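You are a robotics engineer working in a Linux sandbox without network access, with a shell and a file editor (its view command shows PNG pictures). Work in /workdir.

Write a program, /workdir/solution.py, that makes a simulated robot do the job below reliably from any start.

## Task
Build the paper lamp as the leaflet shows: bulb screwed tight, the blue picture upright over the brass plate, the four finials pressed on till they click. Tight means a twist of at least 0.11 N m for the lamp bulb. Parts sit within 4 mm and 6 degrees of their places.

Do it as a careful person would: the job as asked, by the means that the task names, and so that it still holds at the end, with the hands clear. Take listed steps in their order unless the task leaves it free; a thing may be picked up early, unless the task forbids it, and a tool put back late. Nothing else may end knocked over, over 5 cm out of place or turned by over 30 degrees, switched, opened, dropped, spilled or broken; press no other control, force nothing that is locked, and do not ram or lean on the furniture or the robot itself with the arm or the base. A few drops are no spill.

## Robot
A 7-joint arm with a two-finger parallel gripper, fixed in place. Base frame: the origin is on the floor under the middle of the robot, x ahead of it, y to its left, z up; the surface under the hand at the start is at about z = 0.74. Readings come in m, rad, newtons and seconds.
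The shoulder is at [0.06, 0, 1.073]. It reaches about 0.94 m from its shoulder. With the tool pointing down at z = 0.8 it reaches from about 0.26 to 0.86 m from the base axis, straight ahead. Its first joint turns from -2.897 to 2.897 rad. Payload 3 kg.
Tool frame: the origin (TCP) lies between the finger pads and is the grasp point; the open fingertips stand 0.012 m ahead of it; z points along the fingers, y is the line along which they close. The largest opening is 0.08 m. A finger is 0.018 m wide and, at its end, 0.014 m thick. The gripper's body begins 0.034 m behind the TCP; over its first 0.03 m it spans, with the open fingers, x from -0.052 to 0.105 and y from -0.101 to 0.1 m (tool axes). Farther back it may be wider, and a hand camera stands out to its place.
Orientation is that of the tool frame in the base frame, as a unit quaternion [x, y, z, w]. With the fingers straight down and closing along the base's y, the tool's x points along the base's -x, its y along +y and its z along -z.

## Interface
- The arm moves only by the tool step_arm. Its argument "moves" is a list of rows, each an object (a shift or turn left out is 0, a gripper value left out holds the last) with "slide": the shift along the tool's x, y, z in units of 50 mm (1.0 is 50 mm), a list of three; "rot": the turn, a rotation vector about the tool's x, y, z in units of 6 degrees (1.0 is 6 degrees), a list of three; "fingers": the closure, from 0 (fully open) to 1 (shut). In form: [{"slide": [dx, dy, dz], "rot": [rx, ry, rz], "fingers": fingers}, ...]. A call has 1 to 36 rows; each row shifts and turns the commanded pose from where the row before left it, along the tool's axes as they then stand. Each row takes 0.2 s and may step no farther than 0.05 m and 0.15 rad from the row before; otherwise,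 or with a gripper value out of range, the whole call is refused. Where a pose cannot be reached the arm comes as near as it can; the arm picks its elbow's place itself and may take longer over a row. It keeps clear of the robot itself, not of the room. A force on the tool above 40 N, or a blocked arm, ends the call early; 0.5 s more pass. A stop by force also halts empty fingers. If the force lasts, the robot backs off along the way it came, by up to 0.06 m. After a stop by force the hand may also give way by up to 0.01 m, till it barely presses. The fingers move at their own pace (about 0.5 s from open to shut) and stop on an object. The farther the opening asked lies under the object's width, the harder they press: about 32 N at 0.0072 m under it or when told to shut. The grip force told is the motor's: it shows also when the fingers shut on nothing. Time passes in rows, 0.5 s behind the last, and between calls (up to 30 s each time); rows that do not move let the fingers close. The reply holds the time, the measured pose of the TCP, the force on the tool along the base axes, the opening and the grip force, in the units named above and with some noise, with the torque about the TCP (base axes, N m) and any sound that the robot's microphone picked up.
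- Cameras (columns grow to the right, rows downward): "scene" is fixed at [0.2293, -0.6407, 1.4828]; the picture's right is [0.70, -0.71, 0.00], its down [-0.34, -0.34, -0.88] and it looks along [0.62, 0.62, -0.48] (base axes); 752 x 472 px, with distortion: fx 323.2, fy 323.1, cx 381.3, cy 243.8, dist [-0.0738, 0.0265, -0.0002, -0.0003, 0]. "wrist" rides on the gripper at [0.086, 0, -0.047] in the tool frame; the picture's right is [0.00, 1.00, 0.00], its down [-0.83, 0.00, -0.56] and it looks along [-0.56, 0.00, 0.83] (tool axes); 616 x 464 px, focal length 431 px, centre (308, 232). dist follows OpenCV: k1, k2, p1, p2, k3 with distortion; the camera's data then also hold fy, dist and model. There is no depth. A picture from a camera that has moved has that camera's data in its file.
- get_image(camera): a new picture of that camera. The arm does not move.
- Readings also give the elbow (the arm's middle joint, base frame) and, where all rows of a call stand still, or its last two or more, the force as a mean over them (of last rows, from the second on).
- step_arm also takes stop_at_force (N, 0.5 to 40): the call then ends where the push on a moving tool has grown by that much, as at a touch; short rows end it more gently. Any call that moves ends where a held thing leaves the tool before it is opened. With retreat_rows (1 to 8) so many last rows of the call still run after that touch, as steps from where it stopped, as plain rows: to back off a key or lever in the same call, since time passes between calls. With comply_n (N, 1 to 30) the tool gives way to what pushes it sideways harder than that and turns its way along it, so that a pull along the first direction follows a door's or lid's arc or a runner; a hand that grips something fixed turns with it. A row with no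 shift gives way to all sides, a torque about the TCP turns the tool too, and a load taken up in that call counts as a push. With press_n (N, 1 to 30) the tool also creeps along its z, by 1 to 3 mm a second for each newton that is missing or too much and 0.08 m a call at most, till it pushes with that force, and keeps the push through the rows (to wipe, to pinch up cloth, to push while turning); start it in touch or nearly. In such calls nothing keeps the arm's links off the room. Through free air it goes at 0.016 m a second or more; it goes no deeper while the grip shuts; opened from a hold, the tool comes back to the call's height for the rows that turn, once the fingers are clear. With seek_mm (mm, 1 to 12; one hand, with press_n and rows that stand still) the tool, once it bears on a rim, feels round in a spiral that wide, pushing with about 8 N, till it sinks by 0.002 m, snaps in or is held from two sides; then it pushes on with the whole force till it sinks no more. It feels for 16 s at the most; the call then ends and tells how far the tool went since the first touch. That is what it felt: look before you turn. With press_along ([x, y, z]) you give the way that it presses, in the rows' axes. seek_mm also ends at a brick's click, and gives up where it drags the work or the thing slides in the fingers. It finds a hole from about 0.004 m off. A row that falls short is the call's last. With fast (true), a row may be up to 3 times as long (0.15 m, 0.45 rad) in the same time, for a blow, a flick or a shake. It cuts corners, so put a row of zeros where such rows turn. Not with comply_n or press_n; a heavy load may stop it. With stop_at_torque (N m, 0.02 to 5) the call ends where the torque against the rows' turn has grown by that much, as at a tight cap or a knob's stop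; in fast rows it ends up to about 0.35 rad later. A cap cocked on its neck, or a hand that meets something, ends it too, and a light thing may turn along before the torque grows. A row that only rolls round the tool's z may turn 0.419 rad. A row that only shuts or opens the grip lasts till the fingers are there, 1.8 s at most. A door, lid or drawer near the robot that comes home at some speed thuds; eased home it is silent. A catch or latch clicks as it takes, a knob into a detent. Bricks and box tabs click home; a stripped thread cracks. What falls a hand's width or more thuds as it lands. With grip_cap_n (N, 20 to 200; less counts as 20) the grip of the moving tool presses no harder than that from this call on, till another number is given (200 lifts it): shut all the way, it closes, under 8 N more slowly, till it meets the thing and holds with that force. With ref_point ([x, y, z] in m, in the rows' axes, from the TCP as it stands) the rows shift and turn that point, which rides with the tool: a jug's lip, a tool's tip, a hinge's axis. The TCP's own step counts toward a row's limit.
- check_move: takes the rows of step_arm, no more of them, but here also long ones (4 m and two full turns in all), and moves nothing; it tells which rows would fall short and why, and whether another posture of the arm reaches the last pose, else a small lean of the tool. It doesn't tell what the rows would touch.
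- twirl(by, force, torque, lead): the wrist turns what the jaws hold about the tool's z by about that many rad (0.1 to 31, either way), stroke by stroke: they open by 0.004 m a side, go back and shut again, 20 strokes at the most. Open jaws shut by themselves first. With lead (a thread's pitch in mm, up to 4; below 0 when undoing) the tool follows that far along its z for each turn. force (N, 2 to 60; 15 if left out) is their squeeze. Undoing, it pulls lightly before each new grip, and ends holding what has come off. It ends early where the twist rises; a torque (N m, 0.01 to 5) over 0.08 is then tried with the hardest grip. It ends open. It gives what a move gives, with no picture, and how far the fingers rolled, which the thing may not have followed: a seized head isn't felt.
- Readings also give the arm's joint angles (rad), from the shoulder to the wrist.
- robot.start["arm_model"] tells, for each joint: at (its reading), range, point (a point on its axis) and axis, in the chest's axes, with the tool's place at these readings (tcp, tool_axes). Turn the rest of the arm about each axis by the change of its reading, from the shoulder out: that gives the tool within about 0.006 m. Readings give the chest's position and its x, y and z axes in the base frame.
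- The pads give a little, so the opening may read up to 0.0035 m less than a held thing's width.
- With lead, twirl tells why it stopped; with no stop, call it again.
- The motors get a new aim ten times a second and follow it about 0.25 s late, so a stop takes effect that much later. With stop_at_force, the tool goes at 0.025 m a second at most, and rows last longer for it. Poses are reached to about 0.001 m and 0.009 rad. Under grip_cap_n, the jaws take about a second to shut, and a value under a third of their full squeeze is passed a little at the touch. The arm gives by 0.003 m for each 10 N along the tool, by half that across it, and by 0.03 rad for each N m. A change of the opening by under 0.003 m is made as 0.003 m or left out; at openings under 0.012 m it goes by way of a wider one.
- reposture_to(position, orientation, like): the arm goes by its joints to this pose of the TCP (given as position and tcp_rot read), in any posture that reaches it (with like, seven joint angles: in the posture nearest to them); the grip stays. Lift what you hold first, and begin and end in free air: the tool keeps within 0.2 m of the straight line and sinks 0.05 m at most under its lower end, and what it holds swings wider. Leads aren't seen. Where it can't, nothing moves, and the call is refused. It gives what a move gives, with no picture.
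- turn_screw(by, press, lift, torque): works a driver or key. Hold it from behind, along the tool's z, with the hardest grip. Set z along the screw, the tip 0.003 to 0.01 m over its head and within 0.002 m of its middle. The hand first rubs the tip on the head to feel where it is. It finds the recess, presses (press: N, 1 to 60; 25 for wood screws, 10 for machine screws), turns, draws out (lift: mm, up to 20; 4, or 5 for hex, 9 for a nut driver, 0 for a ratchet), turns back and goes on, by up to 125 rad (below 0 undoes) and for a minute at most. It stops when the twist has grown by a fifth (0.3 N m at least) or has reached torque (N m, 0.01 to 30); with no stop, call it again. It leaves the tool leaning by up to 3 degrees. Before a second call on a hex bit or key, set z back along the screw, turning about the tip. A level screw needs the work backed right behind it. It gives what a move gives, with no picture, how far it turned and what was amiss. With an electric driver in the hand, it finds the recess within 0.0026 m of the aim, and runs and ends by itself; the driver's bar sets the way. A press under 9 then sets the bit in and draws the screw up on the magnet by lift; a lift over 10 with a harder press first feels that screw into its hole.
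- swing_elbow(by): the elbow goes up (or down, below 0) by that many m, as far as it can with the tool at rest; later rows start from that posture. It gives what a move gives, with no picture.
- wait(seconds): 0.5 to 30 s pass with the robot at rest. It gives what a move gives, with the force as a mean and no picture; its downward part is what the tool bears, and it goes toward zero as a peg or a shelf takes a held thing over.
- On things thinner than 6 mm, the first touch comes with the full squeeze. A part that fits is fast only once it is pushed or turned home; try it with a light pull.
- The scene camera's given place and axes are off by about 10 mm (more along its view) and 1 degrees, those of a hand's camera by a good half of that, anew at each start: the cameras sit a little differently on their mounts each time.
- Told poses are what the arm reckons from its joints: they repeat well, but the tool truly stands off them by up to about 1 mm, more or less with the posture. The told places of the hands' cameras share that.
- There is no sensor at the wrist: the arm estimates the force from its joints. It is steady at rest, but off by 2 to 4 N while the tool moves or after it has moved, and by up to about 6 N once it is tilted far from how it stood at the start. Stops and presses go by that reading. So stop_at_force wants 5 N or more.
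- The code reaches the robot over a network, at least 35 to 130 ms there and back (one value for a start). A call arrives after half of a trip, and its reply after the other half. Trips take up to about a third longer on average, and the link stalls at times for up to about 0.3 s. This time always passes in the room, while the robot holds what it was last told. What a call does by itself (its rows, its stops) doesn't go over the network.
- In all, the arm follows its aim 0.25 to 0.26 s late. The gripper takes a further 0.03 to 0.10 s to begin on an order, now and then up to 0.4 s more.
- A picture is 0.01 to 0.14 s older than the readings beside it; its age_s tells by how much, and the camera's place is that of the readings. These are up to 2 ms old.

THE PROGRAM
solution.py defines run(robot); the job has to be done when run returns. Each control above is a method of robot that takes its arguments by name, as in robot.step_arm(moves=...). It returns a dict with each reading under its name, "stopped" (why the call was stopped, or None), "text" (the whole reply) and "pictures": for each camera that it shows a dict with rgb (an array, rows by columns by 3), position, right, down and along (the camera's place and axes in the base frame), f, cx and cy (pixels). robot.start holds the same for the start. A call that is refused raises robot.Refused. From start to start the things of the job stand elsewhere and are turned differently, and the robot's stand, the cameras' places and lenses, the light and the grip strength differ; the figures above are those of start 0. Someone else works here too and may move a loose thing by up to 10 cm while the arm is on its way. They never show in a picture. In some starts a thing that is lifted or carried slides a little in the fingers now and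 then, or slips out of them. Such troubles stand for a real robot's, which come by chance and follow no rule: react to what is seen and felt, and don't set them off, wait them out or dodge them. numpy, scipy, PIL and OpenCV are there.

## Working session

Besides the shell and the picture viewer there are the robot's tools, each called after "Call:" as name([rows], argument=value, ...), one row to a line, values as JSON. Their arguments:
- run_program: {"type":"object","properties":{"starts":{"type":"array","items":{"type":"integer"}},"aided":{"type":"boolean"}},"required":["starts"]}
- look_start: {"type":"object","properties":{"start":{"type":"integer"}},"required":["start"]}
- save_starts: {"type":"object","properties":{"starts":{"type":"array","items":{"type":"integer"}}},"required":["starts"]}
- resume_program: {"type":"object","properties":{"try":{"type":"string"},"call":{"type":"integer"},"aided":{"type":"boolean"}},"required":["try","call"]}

Start 0 reads:
clock: 0.0
position: [0.4342, 0.2168, 1.0124]
tcp_rot: [0.0, 1.0, 0.0, 0.0]
contact_force: [0.0, 0.0, 0.0]
ft_torque: [0.0, 0.0, 0.0]
grip_width: 0.0801
grasp_force: 0.1
joint angles: [0.524, -0.271, 0.002, 2.529, 0.0, 0.883, 0.524]
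elbow: [0.0558, -0.002, 1.4001]
chest position: [-0.0, 0.0002, 1.0729]
chest axes: [[1.0, 0.0, 0.0], [0.0, 1.0, 0.0], [0.0, 0.0, 1.0]]
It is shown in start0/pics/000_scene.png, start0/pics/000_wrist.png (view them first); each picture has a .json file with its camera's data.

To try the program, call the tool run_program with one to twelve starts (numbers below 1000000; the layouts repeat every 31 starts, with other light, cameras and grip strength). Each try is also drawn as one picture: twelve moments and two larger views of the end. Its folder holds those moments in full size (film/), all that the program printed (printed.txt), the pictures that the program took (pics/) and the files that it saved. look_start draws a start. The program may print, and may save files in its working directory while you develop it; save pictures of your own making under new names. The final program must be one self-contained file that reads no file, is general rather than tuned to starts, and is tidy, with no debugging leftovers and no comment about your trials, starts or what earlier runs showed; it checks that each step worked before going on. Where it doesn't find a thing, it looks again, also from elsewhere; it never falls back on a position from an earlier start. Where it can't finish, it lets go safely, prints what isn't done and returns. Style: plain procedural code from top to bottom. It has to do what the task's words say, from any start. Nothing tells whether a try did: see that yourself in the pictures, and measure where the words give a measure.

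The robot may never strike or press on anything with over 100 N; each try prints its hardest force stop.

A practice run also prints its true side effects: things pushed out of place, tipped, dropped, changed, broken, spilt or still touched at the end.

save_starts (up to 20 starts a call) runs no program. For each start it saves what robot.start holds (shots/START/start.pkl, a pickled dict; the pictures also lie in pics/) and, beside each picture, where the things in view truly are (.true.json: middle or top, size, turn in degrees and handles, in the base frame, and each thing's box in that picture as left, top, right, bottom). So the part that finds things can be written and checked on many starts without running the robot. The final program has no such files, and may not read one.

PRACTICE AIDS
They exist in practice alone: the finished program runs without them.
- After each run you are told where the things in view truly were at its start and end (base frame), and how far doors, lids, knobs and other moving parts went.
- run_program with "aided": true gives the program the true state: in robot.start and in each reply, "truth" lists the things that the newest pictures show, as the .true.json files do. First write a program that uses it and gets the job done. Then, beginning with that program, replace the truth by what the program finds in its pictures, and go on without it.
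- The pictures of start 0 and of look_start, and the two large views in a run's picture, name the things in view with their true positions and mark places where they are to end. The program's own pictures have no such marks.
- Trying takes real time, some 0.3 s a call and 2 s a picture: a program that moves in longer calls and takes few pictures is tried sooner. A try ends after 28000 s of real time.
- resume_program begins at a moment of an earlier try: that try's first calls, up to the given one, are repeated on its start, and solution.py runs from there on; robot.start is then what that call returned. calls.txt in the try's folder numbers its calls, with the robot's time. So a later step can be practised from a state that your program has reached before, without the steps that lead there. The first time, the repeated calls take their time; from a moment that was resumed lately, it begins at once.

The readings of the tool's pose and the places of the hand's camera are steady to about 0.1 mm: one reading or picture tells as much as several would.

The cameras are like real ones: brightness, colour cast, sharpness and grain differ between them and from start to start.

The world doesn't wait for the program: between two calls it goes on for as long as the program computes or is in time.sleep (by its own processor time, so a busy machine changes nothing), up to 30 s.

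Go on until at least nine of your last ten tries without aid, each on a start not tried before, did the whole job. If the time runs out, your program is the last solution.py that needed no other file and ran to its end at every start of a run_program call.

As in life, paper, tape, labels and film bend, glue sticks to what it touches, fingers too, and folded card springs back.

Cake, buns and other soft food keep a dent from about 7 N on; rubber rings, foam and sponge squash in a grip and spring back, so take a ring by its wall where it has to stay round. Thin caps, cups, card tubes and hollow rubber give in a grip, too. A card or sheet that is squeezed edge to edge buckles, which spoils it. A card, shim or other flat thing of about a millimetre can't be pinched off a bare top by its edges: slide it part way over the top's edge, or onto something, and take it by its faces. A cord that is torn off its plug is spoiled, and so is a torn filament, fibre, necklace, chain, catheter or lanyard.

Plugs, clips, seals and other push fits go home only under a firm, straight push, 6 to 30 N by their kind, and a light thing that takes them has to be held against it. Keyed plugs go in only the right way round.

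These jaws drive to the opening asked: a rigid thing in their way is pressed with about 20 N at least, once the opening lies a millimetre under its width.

```bash
cd /workdir; ls -laR . | head -50; cat start0/pics/*.json; nproc; free -g; python3 -c "import cv2, scipy, numpy; print(cv2.__version__, scipy.__version__, numpy.__version__)"; pip list 2>/dev/null
```

```text
.:
total 16
drwxr-xr-x  4 agent agent 4096 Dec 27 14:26 .
drwxr-xr-x 22 root  root  4096 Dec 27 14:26 ..
drwxr-xr-x  2 agent agent 4096 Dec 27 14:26 pics
drwxr-xr-x  3 agent agent 4096 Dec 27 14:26 start0

./pics:
total 8
drwxr-xr-x 2 agent agent 4096 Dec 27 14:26 .
drwxr-xr-x 4 agent agent 4096 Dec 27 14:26 ..

./start0:
total 12
drwxr-xr-x 3 agent agent 4096 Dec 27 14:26 .
drwxr-xr-x 4 agent agent 4096 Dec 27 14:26 ..
drwxr-xr-x 2 agent agent 4096 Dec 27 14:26 pics

./start0/pics:
total 940
drwxr-xr-x 2 agent agent   4096 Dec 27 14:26 .
drwxr-xr-x 3 agent agent   4096 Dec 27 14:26 ..
-rw-r--r-- 1 agent agent    278 Jan  1  1970 000_scene.json
-rw-r--r-- 1 agent agent 529216 Jan  1  1970 000_scene.png
-rw-r--r-- 1 agent agent    193 Jan  1  1970 000_wrist.json
-rw-r--r-- 1 agent agent 410301 Jan  1  1970 000_wrist.png
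{"position": [0.2293, -0.6407, 1.4828], "right": [0.7048, -0.7094, 0.0], "down": [-0.3419, -0.3397, -0.8762], "along": [0.6216, 0.6175, -0.482], "f": 323.2, "cx": 381.3, "cy": 243.8, "fy": 323.1, "dist": [-0.0738, 0.0265, -0.0002, -0.0003, 0], "model": "radial", "age_s": 0.117}{"position": [0.3477, 0.216, 1.0596], "right": [0.0007, 1.0, -0.0], "down": [0.8258, -0.0005, 0.5639], "along": [0.5639, -0.0004, -0.8258], "f": 431.4, "cx": 308.0, "cy": 232.0, "age_s": 0.032}2
               total        used        free      shared  buff/cache   available
Mem:               3           0           3           0           0           3
Swap:              0           0           0
4.12.0 1.16.1 2.3.5
```

View /workdir/start0/pics/000_scene.png

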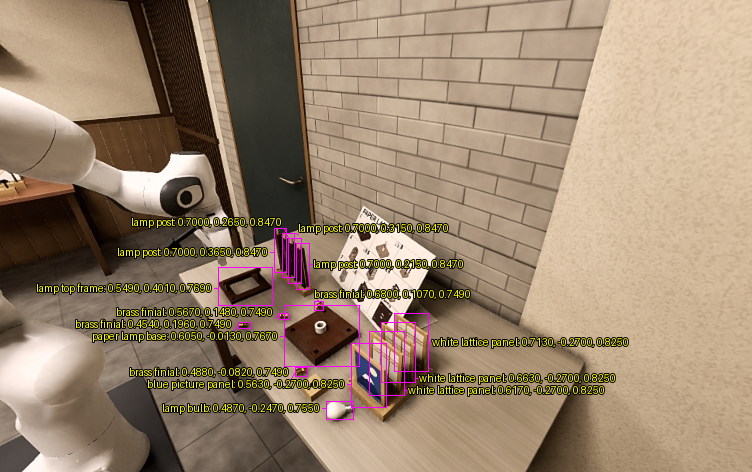

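View /workdir/start0/pics/000_wrist.png

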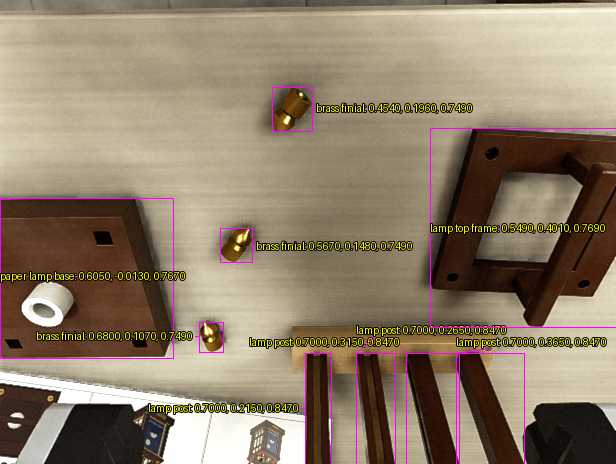

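Call:
save_starts(starts=[0,1,2,3,4,5,6,7,8,9,10,11,12,13,14,15])

```text
shots/0: start.pkl, pics/000_scene.true.json, pics/000_wrist.true.json
shots/1: start.pkl, pics/000_scene.true.json, pics/000_wrist.true.json
shots/2: start.pkl, pics/000_scene.true.json, pics/000_wrist.true.json
shots/3: start.pkl, pics/000_scene.true.json, pics/000_wrist.true.json
shots/4: start.pkl, pics/000_scene.true.json, pics/000_wrist.true.json
shots/5: start.pkl, pics/000_scene.true.json, pics/000_wrist.true.json
shots/6: start.pkl, pics/000_scene.true.json, pics/000_wrist.true.json
shots/7: start.pkl, pics/000_scene.true.json, pics/000_wrist.true.json
shots/8: start.pkl, pics/000_scene.true.json, pics/000_wrist.true.json
shots/9: start.pkl, pics/000_scene.true.json, pics/000_wrist.true.json
shots/10: start.pkl, pics/000_scene.true.json, pics/000_wrist.true.json
shots/11: start.pkl, pics/000_scene.true.json, pics/000_wrist.true.json
shots/12: start.pkl, pics/000_scene.true.json, pics/000_wrist.true.json
shots/13: start.pkl, pics/000_scene.true.json, pics/000_wrist.true.json
shots/14: start.pkl, pics/000_scene.true.json, pics/000_wrist.true.json
shots/15: start.pkl, pics/000_scene.true.json, pics/000_wrist.true.json
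```

Call:
look_start(start=1)

```text
clock: 0.0
position: [0.3358, 0.4479, 1.0831]
tcp_rot: [0.0, 1.0, 0.0, 0.0]
contact_force: [0.0, 0.0, 0.0]
ft_torque: [0.0, 0.0, 0.0]
grip_width: 0.0799
grasp_force: 0.0
joint angles: [1.018, -0.073, 0.002, 2.124, 0.0, 1.091, 1.019]
elbow: [0.0911, 0.0499, 1.394]
chest position: [0.0003, -0.0001, 1.0732]
chest axes: [[1.0, 0.0, 0.0], [0.0, 1.0, 0.0], [0.0, 0.0, 1.0]]
pictures: runs/002_start1/pics/000_scene.png, runs/002_start1/pics/000_wrist.png
```

```bash
cd /workdir; ls -R shots/0 runs; cat shots/0/pics/000_scene.true.json; echo; python3 -c "
import pickle
d=pickle.load(open('shots/0/start.pkl','rb'))
for k,v in d.items():
    if k=='pictures':
        for c,p in v.items(): print(c,{a:(b if a!='rgb' else b.shape) for a,b in p.items()})
    else: print(k,v)
"
```

```text
runs:
002_start1

runs/002_start1:
pics

runs/002_start1/pics:
000_scene.json
000_scene.png
000_wrist.json
000_wrist.png

shots/0:
pics
start.pkl

shots/0/pics:
000_scene.json
000_scene.png
000_scene.true.json
000_wrist.json
000_wrist.png
000_wrist.true.json
{"time_s": 0.0, "things": [{"name": "paper lamp base", "centre": [0.605, -0.013, 0.767], "size": [0.16, 0.16, 0.054], "yaw": 91.0, "tilt": 0, "foot_top_z": [0.74, 0.794], "box": [284, 305, 359, 366]}, {"name": "lamp post", "centre": [0.7, 0.365, 0.847], "size": [0.02, 0.02, 0.199], "yaw": 0.0, "tilt": 0, "foot_top_z": [0.748, 0.947], "box": [274, 228, 286, 272]}, {"name": "lamp post", "centre": [0.7, 0.315, 0.847], "size": [0.02, 0.02, 0.199], "yaw": -90.0, "tilt": 0, "foot_top_z": [0.748, 0.947], "box": [282, 233, 294, 277]}, {"name": "lamp post", "centre": [0.7, 0.265, 0.847], "size": [0.02, 0.02, 0.199], "yaw": 90.0, "tilt": 0, "foot_top_z": [0.748, 0.947], "box": [288, 238, 301, 283]}, {"name": "lamp post",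 "centre": [0.7, 0.215, 0.847], "size": [0.02, 0.02, 0.199], "yaw": 180.0, "tilt": 0, "foot_top_z": [0.748, 0.947], "box": [296, 243, 309, 289]}, {"name": "white lattice panel", "centre": [0.713, -0.27, 0.825], "size": [0.108, 0.005, 0.158], "yaw": -90.0, "tilt": 2, "foot_top_z": [0.746, 0.904], "box": [394, 313, 428, 371]}, {"name": "white lattice panel", "centre": [0.663, -0.27, 0.825], "size": [0.108, 0.005, 0.158], "yaw": -90.0, "tilt": 2, "foot_top_z": [0.746, 0.904], "box": [381, 322, 415, 382]}, {"name": "white lattice panel", "centre": [0.617, -0.27, 0.825], "size": [0.108, 0.005, 0.158], "yaw": -90.0, "tilt": 2, "foot_top_z": [0.746, 0.904], "box": [369, 331, 404, 395]}, {"name": "blue picture panel", "centre": [0.563, -0.27, 0.825], "size": [0.108, 0.005, 0.158], "yaw": -90.0, "tilt": 2, "foot_top_z": [0.746, 0.904], "box": [351, 343, 386, 407]}, {"name": "lamp top frame", "centre": [0.549, 0.401, 0.769], "size": [0.15, 0.15, 0.058], "yaw": -4.0, "tilt": 0, "foot_top_z": [0.74, 0.798], "box": [218, 267, 272, 305]}, {"name": "lamp bulb", "centre": [0.487, -0.247, 0.755], "size": [0.038, 0.038, 0.066], "yaw": -71.0, "tilt": 75, "foot_top_z": [0.725, 0.786], "box": [326, 401, 353, 419]}, {"name": "brass finial", "centre": [0.454, 0.196, 0.749], "size": [0.018, 0.018, 0.031], "yaw": -39.0, "tilt": 91, "foot_top_z": [0.74, 0.758], "box": [238, 322, 250, 328]}, {"name": "brass finial", "centre": [0.567, 0.148, 0.749], "size": [0.018, 0.018, 0.031], "yaw": 143.0, "tilt": 91, "foot_top_z": [0.74, 0.758], "box": [279, 313, 288, 319]}, {"name": "brass finial", "centre": [0.68, 0.107, 0.749], "size": [0.018, 0.018, 0.031], "yaw": -169.0, "tilt": 91, "foot_top_z": [0.74, 0.758], "box": [314, 301, 323, 310]}, {"name": "brass finial", "centre": [0.488, -0.082, 0.749], "size":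 [0.018, 0.018, 0.031], "yaw": -15.0, "tilt": 91, "foot_top_z": [0.74, 0.758], "box": [295, 367, 307, 376]}]}
stopped None
text clock: 0.0
position: [0.4342, 0.2168, 1.0124]
tcp_rot: [0.0, 1.0, 0.0, 0.0]
contact_force: [0.0, 0.0, 0.0]
ft_torque: [0.0, 0.0, 0.0]
grip_width: 0.0801
grasp_force: 0.1
joint angles: [0.524, -0.271, 0.002, 2.529, 0.0, 0.883, 0.524]
elbow: [0.0558, -0.002, 1.4001]
chest position: [-0.0, 0.0002, 1.0729]
chest axes: [[1.0, 0.0, 0.0], [0.0, 1.0, 0.0], [0.0, 0.0, 1.0]]
clock 0.0
position [0.4342, 0.2168, 1.0124]
tcp_rot [0.0, 1.0, 0.0, 0.0]
contact_force [0.0, 0.0, 0.0]
ft_torque [0.0, 0.0, 0.0]
grip_width 0.0801
grasp_force 0.1
joint angles [0.524, -0.271, 0.002, 2.529, 0.0, 0.883, 0.524]
elbow [0.0558, -0.002, 1.4001]
chest position [-0.0, 0.0002, 1.0729]
chest axes [[1.0, 0.0, 0.0], [0.0, 1.0, 0.0], [0.0, 0.0, 1.0]]
scene {'position': array([ 0.2293, -0.6407,  1.4828]), 'right': array([ 0.7048, -0.7094,  0.    ]), 'down': array([-0.3419, -0.3397, -0.8762]), 'along': array([ 0.6216,  0.6175, -0.482 ]), 'f': 323.2, 'cx': 381.3, 'cy': 243.8, 'fy': 323.1, 'dist': array([-0.0738,  0.0265, -0.0002, -0.0003,  0.    ]), 'model': 'radial', 'age_s': 0.117, 'rgb': (472, 752, 3)}
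wrist {'position': array([0.3477, 0.216 , 1.0596]), 'right': array([ 7.e-04,  1.e+00, -0.e+00]), 'down': array([ 8.258e-01, -5.000e-04,  5.639e-01]), 'along': array([ 5.639e-01, -4.000e-04, -8.258e-01]), 'f': 431.4, 'cx': 308.0, 'cy': 232.0, 'age_s': 0.032, 'rgb': (464, 616, 3)}
arm_model {'at': [0.5229, -0.26983, 0.00209, 2.52863, 0.0007, 0.88244, 0.5243], 'range': [[-2.86234, 2.86234], [-1.72788, 1.72788], [-2.86234, 2.86234], [0.10472, 3.03687], [-2.86234, 2.86234], [-0.57596, 3.12414], [-3.64774, 2.07694]], 'point': [[0.06, 0.0, 0.0], [0.06, 0.0, 0.0], [-0.013, -0.0421, 0.3046], [0.0558, -0.0022, 0.3266], [0.3579, 0.1726, 0.1465], [0.3579, 0.1726, 0.1465], [0.4341, 0.2167, 0.0395]], 'axis': [[0.0, 0.0, 1.0], [-0.4994, 0.8664, 0.0], [-0.231, -0.1331, 0.9638], [-0.5012, 0.8654, -0.0006], [0.6687, 0.3868, -0.635], [-0.5008, 0.8656, 0.0], [0.0003, 0.0002, -1.0]], 'slides': [False, False, False, False, False, False, False], 'tcp': [0.4341, 0.2167, -0.0605], 'tool_axes': [[-1.0, -0.0001, -0.0003], [-0.0001, 1.0, 0.0002], [0.0003, 0.0002, -1.0]]}
```

View /workdir/runs/002_start1/pics/000_scene.png

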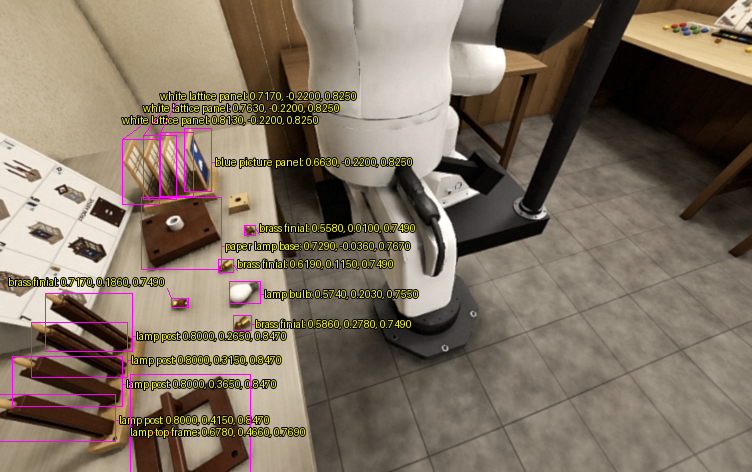

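View /workdir/runs/002_start1/pics/000_wrist.png

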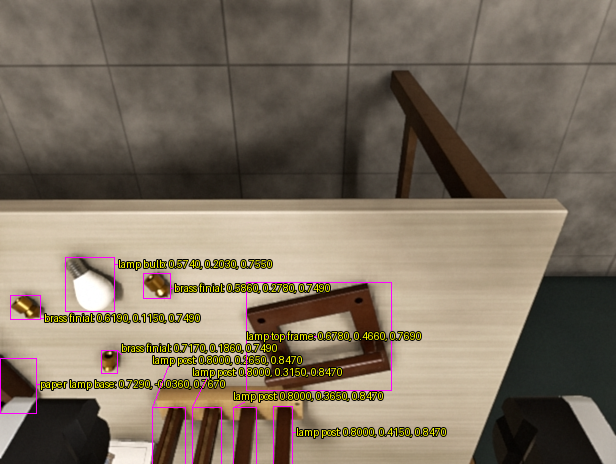

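Call:
save_starts(starts=[16,17,18,19,20,21,22,23,24,25,26,27,28,29,30])

```text
shots/16: start.pkl, pics/000_scene.true.json, pics/000_wrist.true.json
shots/17: start.pkl, pics/000_scene.true.json, pics/000_wrist.true.json
shots/18: start.pkl, pics/000_scene.true.json, pics/000_wrist.true.json
shots/19: start.pkl, pics/000_scene.true.json, pics/000_wrist.true.json
shots/20: start.pkl, pics/000_scene.true.json, pics/000_wrist.true.json
shots/21: start.pkl, pics/000_scene.true.json, pics/000_wrist.true.json
shots/22: start.pkl, pics/000_scene.true.json, pics/000_wrist.true.json
shots/23: start.pkl, pics/000_scene.true.json, pics/000_wrist.true.json
shots/24: start.pkl, pics/000_scene.true.json, pics/000_wrist.true.json
shots/25: start.pkl, pics/000_scene.true.json, pics/000_wrist.true.json
shots/26: start.pkl, pics/000_scene.true.json, pics/000_wrist.true.json
shots/27: start.pkl, pics/000_scene.true.json, pics/000_wrist.true.json
shots/28: start.pkl, pics/000_scene.true.json, pics/000_wrist.true.json
shots/29: start.pkl, pics/000_scene.true.json, pics/000_wrist.true.json
shots/30: start.pkl, pics/000_scene.true.json, pics/000_wrist.true.json
```

```bash
cd /workdir; mkdir -p dev; cat > dev/tab.py <<'E'
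import json,pickle,numpy as np
for s in range(31):
    d=pickle.load(open(f'shots/{s}/start.pkl','rb'))
    th={}
    L=[]
    for c in ('scene','wrist'):
        for t in json.load(open(f'shots/{s}/pics/000_{c}.true.json'))['things']:
            k=(t['name'],tuple(t['centre']))
            if k not in th: th[k]=t
    sc=d['pictures']['scene']; w=d['pictures']['wrist']
    print('==',s,'tcp',d['position'],'scene',sc['position'],round(sc['f']),'wf',w['f'],w.get('dist'), 'chest',d['chest position'],'sh',d['arm_model']['point'][0])
    by={}
    for t in th.values(): by.setdefault(t['name'],[]).append(t)
    for n,l in by.items():
        print('   ',n,' '.join(f"({t['centre'][0]:.3f},{t['centre'][1]:.3f},{t['centre'][2]:.3f};{t['yaw']:.0f},{t['tilt']})" for t in l))
E
python3 dev/tab.py
```

```text
== 0 tcp [0.4342, 0.2168, 1.0124] scene [ 0.2293 -0.6407  1.4828] 323 wf 431.4 None chest [-0.0, 0.0002, 1.0729] sh [0.06, 0.0, 0.0]
    paper lamp base (0.605,-0.013,0.767;91,0)
    lamp post (0.700,0.365,0.847;0,0) (0.700,0.315,0.847;-90,0) (0.700,0.265,0.847;90,0) (0.700,0.215,0.847;180,0)
    white lattice panel (0.713,-0.270,0.825;-90,2) (0.663,-0.270,0.825;-90,2) (0.617,-0.270,0.825;-90,2)
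    blue picture panel (0.563,-0.270,0.825;-90,2)
    lamp top frame (0.549,0.401,0.769;-4,0)
    lamp bulb (0.487,-0.247,0.755;-71,75)
    brass finial (0.454,0.196,0.749;-39,91) (0.567,0.148,0.749;143,91) (0.680,0.107,0.749;-169,91) (0.488,-0.082,0.749;-15,91)
== 1 tcp [0.3358, 0.4479, 1.0831] scene [0.3971 0.6407 1.3185] 316 wf 431.4 None chest [0.0003, -0.0001, 1.0732] sh [0.06, 0.0, 0.0]
    paper lamp base (0.729,-0.036,0.767;-73,0)
    lamp post (0.800,0.415,0.847;0,0) (0.800,0.365,0.847;-90,0) (0.800,0.315,0.847;90,0) (0.800,0.265,0.847;180,0)
    white lattice panel (0.813,-0.220,0.825;-90,2) (0.763,-0.220,0.825;-90,2) (0.717,-0.220,0.825;-90,2)
    blue picture panel (0.663,-0.220,0.825;-90,2)
    lamp top frame (0.678,0.466,0.769;-74,0)
    lamp bulb (0.574,0.203,0.755;163,75)
    brass finial (0.717,0.186,0.749;-13,91) (0.586,0.278,0.749;26,91) (0.558,0.010,0.749;-64,91) (0.619,0.115,0.749;31,91)
== 2 tcp [0.41, 0.155, 1.0762] scene [0.4013 0.6423 1.4771] 342 wf 431.4 None chest [0.0001, -0.0001, 1.073] sh [0.06, 0.0, 0.0]
    paper lamp base (0.614,0.057,0.767;178,0)
    lamp post (0.750,0.365,0.847;0,0) (0.750,0.315,0.847;-90,0) (0.750,0.265,0.847;90,0) (0.750,0.215,0.847;180,0)
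    white lattice panel (0.763,-0.270,0.825;-90,2) (0.713,-0.270,0.825;-90,2) (0.667,-0.270,0.825;-90,2)
    blue picture panel (0.613,-0.270,0.825;-90,2)
    lamp top frame (0.589,0.359,0.769;117,0)
    lamp bulb (0.736,-0.055,0.755;132,75)
    brass finial (0.829,0.019,0.749;-104,91) (0.481,-0.205,0.749;-84,91) (0.802,-0.196,0.749;126,91) (0.643,-0.114,0.749;92,91)
== 3 tcp [0.447, 0.0714, 1.0189] scene [0.4007 0.6425 1.4768] 384 wf 431.4 None chest [-0.0001, -0.0001, 1.0731] sh [0.06, 0.0, 0.0]
    paper lamp base (0.770,0.043,0.767;-98,0)
    lamp post (0.750,0.515,0.847;0,0) (0.750,0.465,0.847;-90,0) (0.750,0.415,0.847;90,0) (0.750,0.365,0.847;180,0)
    white lattice panel (0.763,-0.120,0.825;-90,2) (0.713,-0.120,0.825;-90,2) (0.667,-0.120,0.825;-90,2)
    blue picture panel (0.613,-0.120,0.825;-90,2)
    lamp top frame (0.607,0.472,0.769;61,0)
    lamp bulb (0.546,0.084,0.755;146,75)
    brass finial (0.764,0.180,0.749;-160,91) (0.727,0.244,0.749;-5,91) (0.496,-0.064,0.749;4,91) (0.467,-0.125,0.749;86,91)
== 4 tcp [0.3939, 0.3982, 1.0193] scene [ 0.4082 -0.4911  1.3209] 398 wf 431.4 None chest [-0.0001, 0.0, 1.0731] sh [0.06, 0.0, 0.0]
    paper lamp base (0.693,0.157,0.767;-81,0)
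    lamp post (0.750,0.515,0.847;0,0) (0.750,0.465,0.847;-90,0) (0.750,0.415,0.847;90,0) (0.750,0.365,0.847;180,0)
    white lattice panel (0.763,-0.120,0.825;-90,2) (0.713,-0.120,0.825;-90,2) (0.667,-0.120,0.825;-90,2)
    blue picture panel (0.613,-0.120,0.825;-90,2)
    lamp top frame (0.604,0.400,0.769;-97,0)
    lamp bulb (0.491,0.069,0.755;-37,75)
    brass finial (0.818,0.192,0.749;28,91) (0.520,0.209,0.749;-46,91) (0.550,0.081,0.749;116,91) (0.463,0.390,0.749;-140,91)
== 5 tcp [0.4712, 0.1166, 1.0524] scene [0.4102 0.6471 1.4792] 289 wf 431.4 None chest [0.0, -0.0, 1.073] sh [0.06, 0.0, 0.0]
    paper lamp base (0.637,0.099,0.767;138,0)
    lamp post (0.750,0.415,0.847;0,0) (0.750,0.365,0.847;-90,0) (0.750,0.315,0.847;90,0) (0.750,0.265,0.847;180,0)
    white lattice panel (0.763,-0.220,0.825;-90,2) (0.713,-0.220,0.825;-90,2) (0.667,-0.220,0.825;-90,2)
    blue picture panel (0.613,-0.220,0.825;-90,2)
    lamp top frame (0.568,0.409,0.769;-104,0)
    lamp bulb (0.796,0.003,0.755;179,75)
    brass finial (0.613,-0.117,0.749;-53,91) (0.688,-0.101,0.749;-9,91) (0.491,0.009,0.749;-96,91) (0.753,-0.103,0.749;-94,91)
== 6 tcp [0.3971, 0.1044, 1.0831] scene [ 0.0494 -0.6365  1.4832] 276 wf 431.4 None chest [-0.0, -0.0001, 1.073] sh [0.06, 0.0, 0.0]
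    paper lamp base (0.723,-0.031,0.767;-81,0)
    lamp post (0.750,0.415,0.847;0,0) (0.750,0.365,0.847;-90,0) (0.750,0.315,0.847;90,0) (0.750,0.265,0.847;180,0)
    white lattice panel (0.763,-0.220,0.825;-90,2) (0.713,-0.220,0.825;-90,2) (0.667,-0.220,0.825;-90,2)
    blue picture panel (0.613,-0.220,0.825;-90,2)
    lamp top frame (0.612,0.470,0.769;-6,0)
    lamp bulb (0.704,-0.316,0.755;-178,75)
    brass finial (0.764,0.108,0.749;-118,91) (0.605,0.176,0.749;-173,91) (0.664,0.173,0.749;-127,91) (0.560,0.352,0.749;-78,91)
== 7 tcp [0.2012, 0.3425, 1.0392] scene [0.4015 0.6395 1.3192] 360 wf 431.4 None chest [-0.0002, 0.0, 1.0729] sh [0.06, 0.0, 0.0]
    paper lamp base (0.647,0.042,0.767;-88,0)
    lamp post (0.700,0.515,0.847;0,0) (0.700,0.465,0.847;-90,0) (0.700,0.415,0.847;90,0) (0.700,0.365,0.847;180,0)
    white lattice panel (0.713,-0.120,0.825;-90,2) (0.663,-0.120,0.825;-90,2) (0.617,-0.120,0.825;-90,2)
    blue picture panel (0.563,-0.120,0.825;-90,2)
    lamp top frame (0.517,0.419,0.769;11,0)
    lamp bulb (0.456,0.129,0.755;-156,75)
    brass finial (0.609,0.222,0.749;20,91) (0.650,0.287,0.749;173,91) (0.708,0.182,0.749;-38,91) (0.765,0.179,0.749;79,91)
== 8 tcp [0.3662, 0.3178, 1.0726] scene [0.4083 0.5    1.4774] 291 wf 431.4 None chest [0.0001, -0.0001, 1.073] sh [0.06, 0.0, 0.0]
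    paper lamp base (0.542,0.212,0.767;77,0)
    lamp post (0.650,0.515,0.847;0,0) (0.650,0.465,0.847;-90,0) (0.650,0.415,0.847;90,0) (0.650,0.365,0.847;180,0)
    white lattice panel (0.663,-0.120,0.825;-90,2) (0.613,-0.120,0.825;-90,2) (0.567,-0.120,0.825;-90,2)
    blue picture panel (0.513,-0.120,0.825;-90,2)
    lamp top frame (0.516,0.529,0.769;124,0)
    lamp bulb (0.400,0.061,0.755;-16,75)
    brass finial (0.513,-0.006,0.749;104,91) (0.554,0.377,0.749;139,91) (0.699,0.353,0.749;-171,91) (0.702,0.028,0.749;-99,91)
== 9 tcp [0.4802, 0.2876, 1.1] scene [ 0.2243 -0.6383  1.4815] 357 wf 431.4 None chest [-0.0, -0.0, 1.0732] sh [0.06, 0.0, 0.0]
    paper lamp base (0.650,0.125,0.767;96,0)
    lamp post (0.750,0.415,0.847;0,0) (0.750,0.365,0.847;-90,0) (0.750,0.315,0.847;90,0) (0.750,0.265,0.847;180,0)
    white lattice panel (0.763,-0.220,0.825;-90,2) (0.713,-0.220,0.825;-90,2) (0.667,-0.220,0.825;-90,2)
    blue picture panel (0.613,-0.220,0.825;-90,2)
    lamp top frame (0.576,0.449,0.769;-129,0)
    lamp bulb (0.532,-0.207,0.755;83,75)
    brass finial (0.663,0.281,0.749;40,91) (0.775,0.070,0.749;142,91) (0.499,0.149,0.749;-110,91) (0.540,0.261,0.749;-58,91)
== 10 tcp [0.4483, -0.1002, 1.008] scene [0.4025 0.6413 1.4779] 323 wf 431.4 None chest [-0.0001, -0.0001, 1.0731] sh [0.06, 0.0, 0.0]
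    paper lamp base (0.663,0.157,0.767;14,0)
    lamp post (0.700,0.465,0.847;0,0) (0.700,0.415,0.847;-90,0) (0.700,0.365,0.847;90,0) (0.700,0.315,0.847;180,0)
    white lattice panel (0.713,-0.170,0.825;-90,2) (0.663,-0.170,0.825;-90,2) (0.617,-0.170,0.825;-90,2)
    blue picture panel (0.563,-0.170,0.825;-90,2)
    lamp top frame (0.546,0.461,0.769;133,0)
    lamp bulb (0.497,-0.193,0.755;-36,75)
    brass finial (0.489,0.153,0.749;-1,91) (0.561,-0.046,0.749;63,91) (0.603,0.315,0.749;-91,91) (0.522,-0.114,0.749;-118,91)
== 11 tcp [0.3722, 0.3116, 1.0102] scene [ 0.2262 -0.4885  1.4826] 328 wf 431.4 None chest [-0.0, -0.0001, 1.073] sh [0.06, 0.0, 0.0]
    paper lamp base (0.661,-0.007,0.767;-6,0)
    lamp post (0.650,0.465,0.847;0,0) (0.650,0.415,0.847;-90,0) (0.650,0.365,0.847;90,0) (0.650,0.315,0.847;180,0)
    white lattice panel (0.663,-0.170,0.825;-90,2) (0.613,-0.170,0.825;-90,2) (0.567,-0.170,0.825;-90,2)
    blue picture panel (0.513,-0.170,0.825;-90,2)
    lamp top frame (0.488,0.545,0.769;-84,0)
    lamp bulb (0.687,0.171,0.755;85,75)
    brass finial (0.586,0.172,0.749;-115,91) (0.438,-0.140,0.749;115,91) (0.473,-0.025,0.749;68,90) (0.582,0.273,0.749;-45,91)
== 12 tcp [0.3909, -0.1492, 1.0451] scene [0.3986 0.6391 1.3197] 377 wf 431.4 None chest [-0.0, -0.0001, 1.0729] sh [0.06, 0.0, 0.0]
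    paper lamp base (0.568,0.064,0.767;24,0)
    lamp post (0.650,0.415,0.847;0,0) (0.650,0.365,0.847;-90,0) (0.650,0.315,0.847;90,0) (0.650,0.265,0.847;180,0)
    white lattice panel (0.663,-0.220,0.825;-90,2) (0.613,-0.220,0.825;-90,2) (0.567,-0.220,0.825;-90,2)
    blue picture panel (0.513,-0.220,0.825;-90,2)
    lamp top frame (0.538,0.384,0.769;-94,0)
    lamp bulb (0.672,-0.079,0.755;121,75)
    brass finial (0.427,0.102,0.749;68,91) (0.608,-0.089,0.749;-10,91) (0.423,0.039,0.749;-122,91) (0.418,-0.222,0.749;-130,91)
== 13 tcp [0.4687, -0.039, 1.0625] scene [ 0.4047 -0.4909  1.3189] 322 wf 431.4 None chest [0.0, 0.0, 1.0731] sh [0.06, 0.0, 0.0]
    paper lamp base (0.728,0.012,0.767;81,0)
    lamp post (0.750,0.365,0.847;0,0) (0.750,0.315,0.847;-90,0) (0.750,0.265,0.847;90,0) (0.750,0.215,0.847;180,0)
    white lattice panel (0.763,-0.270,0.825;-90,2) (0.713,-0.270,0.825;-90,2) (0.667,-0.270,0.825;-90,2)
    blue picture panel (0.613,-0.270,0.825;-90,2)
    lamp top frame (0.596,0.260,0.769;-152,0)
    lamp bulb (0.568,-0.335,0.755;-2,75)
    brass finial (0.783,0.161,0.749;-81,91) (0.526,0.067,0.749;-121,91) (0.580,-0.154,0.749;74,91) (0.491,0.125,0.749;-162,91)
== 14 tcp [0.5104, -0.1002, 1.03] scene [0.3971 0.6439 1.4764] 318 wf 431.4 None chest [-0.0, -0.0, 1.0731] sh [0.06, 0.0, 0.0]
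    paper lamp base (0.658,0.252,0.767;-98,0)
    lamp post (0.700,0.565,0.847;0,0) (0.700,0.515,0.847;-90,0) (0.700,0.465,0.847;90,0) (0.700,0.415,0.847;180,0)
    white lattice panel (0.713,-0.070,0.825;-90,2) (0.663,-0.070,0.825;-90,2) (0.617,-0.070,0.825;-90,2)
    blue picture panel (0.563,-0.070,0.825;-90,2)
    lamp top frame (0.511,0.582,0.769;-170,0)
    lamp bulb (0.456,0.234,0.755;156,75)
    brass finial (0.582,0.393,0.749;136,91) (0.653,0.597,0.749;19,91) (0.646,0.408,0.749;101,91) (0.706,0.123,0.749;-112,91)
== 15 tcp [0.4726, 0.0833, 1.0489] scene [0.3992 0.6398 1.3189] 370 wf 431.4 None chest [-0.0001, 0.0, 1.0731] sh [0.06, 0.0, 0.0]
    paper lamp base (0.650,0.153,0.767;4,0)
    lamp post (0.700,0.515,0.847;0,0) (0.700,0.465,0.847;-90,0) (0.700,0.415,0.847;90,0) (0.700,0.365,0.847;180,0)
    white lattice panel (0.713,-0.120,0.825;-90,2) (0.663,-0.120,0.825;-90,2) (0.617,-0.120,0.825;-90,2)
    blue picture panel (0.563,-0.120,0.825;-90,2)
    lamp top frame (0.565,0.459,0.769;-77,0)
    lamp bulb (0.777,-0.027,0.755;-107,75)
    brass finial (0.576,-0.029,0.749;-157,91) (0.774,0.333,0.749;172,91) (0.505,0.163,0.749;-30,91) (0.498,0.095,0.749;-119,91)
== 16 tcp [0.4119, 0.1001, 1.0542] scene [0.4042 0.6406 1.319 ] 345 wf 431.4 None chest [0.0002, 0.0001, 1.0731] sh [0.06, 0.0, 0.0]
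    paper lamp base (0.559,0.125,0.767;-2,0)
    lamp post (0.700,0.465,0.847;0,0) (0.700,0.415,0.847;-90,0) (0.700,0.365,0.847;90,0) (0.700,0.315,0.847;180,0)
    white lattice panel (0.713,-0.170,0.825;-90,2) (0.663,-0.170,0.825;-90,2) (0.617,-0.170,0.825;-90,2)
    blue picture panel (0.563,-0.170,0.825;-90,2)
    lamp top frame (0.550,0.420,0.769;-152,0)
    lamp bulb (0.424,0.015,0.755;46,75)
    brass finial (0.698,0.235,0.749;-164,91) (0.670,-0.037,0.749;-99,91) (0.438,0.164,0.749;-54,91) (0.687,0.163,0.749;150,91)
== 17 tcp [0.5044, -0.0252, 1.0058] scene [0.3975 0.642  1.4775] 375 wf 431.4 None chest [0.0, 0.0, 1.0729] sh [0.06, 0.0, 0.0]
    paper lamp base (0.770,0.195,0.767;102,0)
    lamp post (0.750,0.515,0.847;0,0) (0.750,0.465,0.847;-90,0) (0.750,0.415,0.847;90,0) (0.750,0.365,0.847;180,0)
    white lattice panel (0.763,-0.120,0.825;-90,2) (0.713,-0.120,0.825;-90,2) (0.667,-0.120,0.825;-90,2)
    blue picture panel (0.613,-0.120,0.825;-90,2)
    lamp top frame (0.613,0.454,0.769;62,0)
    lamp bulb (0.891,-0.158,0.755;-16,75)
    brass finial (0.478,0.401,0.749;-48,91) (0.759,0.020,0.749;152,91) (0.731,-0.029,0.749;47,91) (0.644,0.046,0.749;-4,91)
== 18 tcp [0.2455, 0.4785, 1.0628] scene [0.396  0.6379 1.3072] 381 wf 431.4 None chest [0.0001, -0.0001, 1.073] sh [0.06, 0.0, 0.0]
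    paper lamp base (0.532,0.285,0.767;166,0)
    lamp post (0.700,0.515,0.847;0,0) (0.700,0.465,0.847;-90,0) (0.700,0.415,0.847;90,0) (0.700,0.365,0.847;180,0)
    white lattice panel (0.713,-0.120,0.825;-90,2) (0.663,-0.120,0.825;-90,2) (0.617,-0.120,0.825;-90,2)
    blue picture panel (0.563,-0.120,0.825;-90,2)
    lamp top frame (0.498,0.554,0.769;143,0)
    lamp bulb (0.620,0.141,0.755;157,75)
    brass finial (0.505,-0.058,0.749;168,91) (0.650,0.449,0.749;157,91) (0.533,0.106,0.749;45,91) (0.702,0.303,0.749;-10,91)
== 19 tcp [0.4631, -0.2312, 1.0141] scene [0.4107 0.6448 1.4807] 276 wf 431.4 None chest [-0.0002, -0.0001, 1.0731] sh [0.06, 0.0, 0.0]
    paper lamp base (0.755,0.107,0.767;-90,0)
    lamp post (0.700,0.465,0.847;0,0) (0.700,0.415,0.847;-90,0) (0.700,0.365,0.847;90,0) (0.700,0.315,0.847;180,0)
    white lattice panel (0.713,-0.170,0.825;-90,2) (0.663,-0.170,0.825;-90,2) (0.617,-0.170,0.825;-90,2)
    blue picture panel (0.563,-0.170,0.825;-90,2)
    lamp top frame (0.539,0.514,0.769;95,0)
    lamp bulb (0.584,0.050,0.755;-103,75)
    brass finial (0.549,0.273,0.749;122,91) (0.564,-0.037,0.749;166,91) (0.432,0.166,0.749;144,91) (0.604,0.142,0.749;-140,91)
== 20 tcp [0.3995, 0.0954, 1.1107] scene [0.4045 0.6418 1.4782] 377 wf 431.4 None chest [0.0, 0.0001, 1.0729] sh [0.06, 0.0, 0.0]
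    paper lamp base (0.714,0.198,0.767;-92,0)
    lamp post (0.750,0.465,0.847;0,0) (0.750,0.415,0.847;-90,0) (0.750,0.365,0.847;90,0) (0.750,0.315,0.847;180,0)
    white lattice panel (0.763,-0.170,0.825;-90,2) (0.713,-0.170,0.825;-90,2) (0.667,-0.170,0.825;-90,2)
    blue picture panel (0.613,-0.170,0.825;-90,2)
    lamp top frame (0.629,0.498,0.769;174,0)
    lamp bulb (0.485,-0.019,0.755;-24,75)
    brass finial (0.537,0.224,0.749;173,91) (0.595,0.219,0.749;-51,91) (0.663,-0.004,0.749;-79,91) (0.509,0.288,0.749;-76,91)
== 21 tcp [0.4017, 0.0931, 1.0138] scene [0.4078 0.6447 1.4782] 395 wf 431.4 None chest [0.0001, 0.0001, 1.073] sh [0.06, 0.0, 0.0]
    paper lamp base (0.830,-0.027,0.767;-102,0)
    lamp post (0.800,0.415,0.847;0,0) (0.800,0.365,0.847;-90,0) (0.800,0.315,0.847;90,0) (0.800,0.265,0.847;180,0)
    white lattice panel (0.813,-0.220,0.825;-90,2) (0.763,-0.220,0.825;-90,2) (0.717,-0.220,0.825;-90,2)
    blue picture panel (0.663,-0.220,0.825;-90,2)
    lamp top frame (0.629,0.412,0.769;158,0)
    lamp bulb (0.926,-0.180,0.755;-22,75)
    brass finial (0.851,0.120,0.749;57,91) (0.761,0.157,0.749;-9,91) (0.567,0.241,0.749;-114,91) (0.598,-0.187,0.749;-174,91)
== 22 tcp [0.5312, 0.0219, 1.0676] scene [0.4003 0.6387 1.3201] 362 wf 431.4 None chest [0.0001, -0.0, 1.0729] sh [0.06, 0.0, 0.0]
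    paper lamp base (0.763,0.050,0.767;-153,0)
    lamp post (0.800,0.415,0.847;0,0) (0.800,0.365,0.847;-90,0) (0.800,0.315,0.847;90,0) (0.800,0.265,0.847;180,0)
    white lattice panel (0.813,-0.220,0.825;-90,2) (0.763,-0.220,0.825;-90,2) (0.717,-0.220,0.825;-90,2)
    blue picture panel (0.663,-0.220,0.825;-90,2)
    lamp top frame (0.661,0.422,0.769;1,0)
    lamp bulb (0.608,-0.009,0.755;-37,75)
    brass finial (0.623,0.133,0.749;-89,91) (0.639,0.307,0.749;74,91) (0.585,0.183,0.749;59,91) (0.715,0.243,0.749;-132,91)
== 23 tcp [0.4551, 0.2755, 1.0915] scene [0.4018 0.6411 1.4779] 361 wf 431.4 None chest [-0.0, -0.0, 1.0728] sh [0.06, 0.0, 0.0]
    paper lamp base (0.733,0.070,0.767;-179,0)
    lamp post (0.800,0.415,0.847;0,0) (0.800,0.365,0.847;-90,0) (0.800,0.315,0.847;90,0) (0.800,0.265,0.847;180,0)
    white lattice panel (0.813,-0.220,0.825;-90,2) (0.763,-0.220,0.825;-90,2) (0.717,-0.220,0.825;-90,2)
    blue picture panel (0.663,-0.220,0.825;-90,2)
    lamp top frame (0.608,0.477,0.769;107,0)
    lamp bulb (0.620,-0.043,0.755;135,75)
    brass finial (0.761,0.337,0.749;84,91) (0.673,0.251,0.749;109,91) (0.708,0.306,0.749;-169,91) (0.538,0.106,0.749;-18,91)
== 24 tcp [0.2519, 0.4692, 1.0663] scene [0.3989 0.6409 1.3159] 363 wf 431.4 None chest [0.0, 0.0002, 1.073] sh [0.06, 0.0, 0.0]
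    paper lamp base (0.699,0.164,0.767;39,0)
    lamp post (0.700,0.515,0.847;0,0) (0.700,0.465,0.847;-90,0) (0.700,0.415,0.847;90,0) (0.700,0.365,0.847;180,0)
    white lattice panel (0.713,-0.120,0.825;-90,2) (0.663,-0.120,0.825;-90,2) (0.617,-0.120,0.825;-90,2)
    blue picture panel (0.563,-0.120,0.825;-90,2)
    lamp top frame (0.522,0.572,0.769;-94,0)
    lamp bulb (0.501,-0.204,0.755;9,75)
    brass finial (0.753,0.017,0.749;18,91) (0.425,0.283,0.749;115,91) (0.583,0.003,0.749;121,91) (0.439,0.086,0.749;-1,91)
== 25 tcp [0.4547, 0.1107, 1.0573] scene [0.4073 0.6433 1.3186] 331 wf 431.4 None chest [-0.0, -0.0001, 1.0729] sh [0.06, 0.0, 0.0]
    paper lamp base (0.566,0.188,0.767;25,0)
    lamp post (0.700,0.465,0.847;0,0) (0.700,0.415,0.847;-90,0) (0.700,0.365,0.847;90,0) (0.700,0.315,0.847;180,0)
    white lattice panel (0.713,-0.170,0.825;-90,2) (0.663,-0.170,0.825;-90,2) (0.617,-0.170,0.825;-90,2)
    blue picture panel (0.563,-0.170,0.825;-90,2)
    lamp top frame (0.541,0.504,0.769;-153,0)
    lamp bulb (0.468,0.006,0.755;173,75)
    brass finial (0.528,-0.064,0.749;161,91) (0.775,-0.083,0.749;56,91) (0.625,0.010,0.749;-125,91) (0.777,0.087,0.749;159,91)
== 26 tcp [0.4663, -0.1338, 1.0556] scene [0.4102 0.6444 1.4804] 317 wf 431.4 None chest [0.0, -0.0, 1.073] sh [0.06, 0.0, 0.0]
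    paper lamp base (0.760,0.009,0.767;48,0)
    lamp post (0.750,0.365,0.847;0,0) (0.750,0.315,0.847;-90,0) (0.750,0.265,0.847;90,0) (0.750,0.215,0.847;180,0)
    white lattice panel (0.763,-0.270,0.825;-90,2) (0.713,-0.270,0.825;-90,2) (0.667,-0.270,0.825;-90,2)
    blue picture panel (0.613,-0.270,0.825;-90,2)
    lamp top frame (0.612,0.293,0.769;171,0)
    lamp bulb (0.587,-0.030,0.755;52,75)
    brass finial (0.612,0.129,0.749;94,91) (0.475,0.065,0.749;-32,91) (0.483,-0.049,0.749;-142,91) (0.685,-0.147,0.749;-169,91)
== 27 tcp [0.4843, -0.1514, 1.0446] scene [0.4002 0.4916 1.4775] 357 wf 431.4 None chest [-0.0001, -0.0, 1.0731] sh [0.06, 0.0, 0.0]
    paper lamp base (0.838,0.080,0.767;59,0)
    lamp post (0.800,0.415,0.847;0,0) (0.800,0.365,0.847;-90,0) (0.800,0.315,0.847;90,0) (0.800,0.265,0.847;180,0)
    white lattice panel (0.813,-0.220,0.825;-90,2) (0.763,-0.220,0.825;-90,2) (0.717,-0.220,0.825;-90,2)
    blue picture panel (0.663,-0.220,0.825;-90,2)
    lamp top frame (0.638,0.404,0.769;-143,0)
    lamp bulb (0.666,-0.064,0.755;53,75)
    brass finial (0.538,0.196,0.749;152,91) (0.645,0.020,0.749;-62,91) (0.544,0.024,0.749;-82,91) (0.634,0.120,0.749;154,91)
== 28 tcp [0.433, 0.1751, 1.0629] scene [0.403  0.6406 1.3186] 380 wf 431.4 None chest [-0.0001, -0.0, 1.073] sh [0.06, 0.0, 0.0]
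    paper lamp base (0.545,0.078,0.767;64,0)
    lamp post (0.700,0.465,0.847;0,0) (0.700,0.415,0.847;-90,0) (0.700,0.365,0.847;90,0) (0.700,0.315,0.847;180,0)
    white lattice panel (0.713,-0.170,0.825;-90,2) (0.663,-0.170,0.825;-90,2) (0.617,-0.170,0.825;-90,2)
    blue picture panel (0.563,-0.170,0.825;-90,2)
    lamp top frame (0.532,0.469,0.769;-180,0)
    lamp bulb (0.809,0.046,0.755;4,75)
    brass finial (0.604,0.260,0.749;-18,91) (0.689,0.213,0.749;-110,91) (0.485,0.281,0.749;1,91) (0.730,0.264,0.749;142,91)
== 29 tcp [0.4815, -0.1506, 1.0971] scene [0.3976 0.4924 1.4772] 298 wf 431.4 None chest [-0.0, 0.0002, 1.0728] sh [0.06, 0.0, 0.0]
    paper lamp base (0.729,0.096,0.767;100,0)
    lamp post (0.700,0.465,0.847;0,0) (0.700,0.415,0.847;-90,0) (0.700,0.365,0.847;90,0) (0.700,0.315,0.847;180,0)
    white lattice panel (0.713,-0.170,0.825;-90,2) (0.663,-0.170,0.825;-90,2) (0.617,-0.170,0.825;-90,2)
    blue picture panel (0.563,-0.170,0.825;-90,2)
    lamp top frame (0.558,0.440,0.769;93,0)
    lamp bulb (0.459,0.021,0.755;161,75)
    brass finial (0.688,-0.072,0.749;41,91) (0.416,0.300,0.749;40,91) (0.502,0.119,0.749;108,91) (0.747,0.236,0.749;144,91)
== 30 tcp [0.4384, 0.2076, 1.0782] scene [ 0.4053 -0.4909  1.4792] 416 wf 431.4 None chest [-0.0, 0.0, 1.0728] sh [0.06, 0.0, 0.0]
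    paper lamp base (0.611,0.192,0.767;21,0)
    lamp post (0.750,0.465,0.847;0,0) (0.750,0.415,0.847;-90,0) (0.750,0.365,0.847;90,0) (0.750,0.315,0.847;180,0)
    white lattice panel (0.763,-0.170,0.825;-90,2) (0.713,-0.170,0.825;-90,2) (0.667,-0.170,0.825;-90,2)
    blue picture panel (0.613,-0.170,0.825;-90,2)
    lamp top frame (0.614,0.449,0.769;51,0)
    lamp bulb (0.654,0.006,0.755;78,75)
    brass finial (0.831,0.171,0.749;-7,91) (0.465,-0.039,0.749;-60,91) (0.477,0.282,0.749;71,91) (0.588,-0.037,0.749;143,91)
```

```bash
cd /workdir; cat > dev/mont.py <<'E'
import pickle,numpy as np,cv2
for c in ('scene','wrist'):
  for part in range(3):
    ims=[]
    for s in range(part*12,min(31,part*12+12)):
        d=pickle.load(open(f'shots/{s}/start.pkl','rb'))
        im=cv2.resize(d['pictures'][c]['rgb'][:,:,::-1],(560,380)).copy()
        cv2.putText(im,str(s),(5,25),0,0.9,(0,255,0),2)
        ims.append(im)
    while len(ims)<12: ims.append(np.zeros_like(ims[0]))
    cv2.imwrite(f'dev/m_{c}{part}.png',np.vstack([np.hstack(ims[i*3:i*3+3]) for i in range(4)]))
E
python3 dev/mont.py
```

```text
(no output)
```

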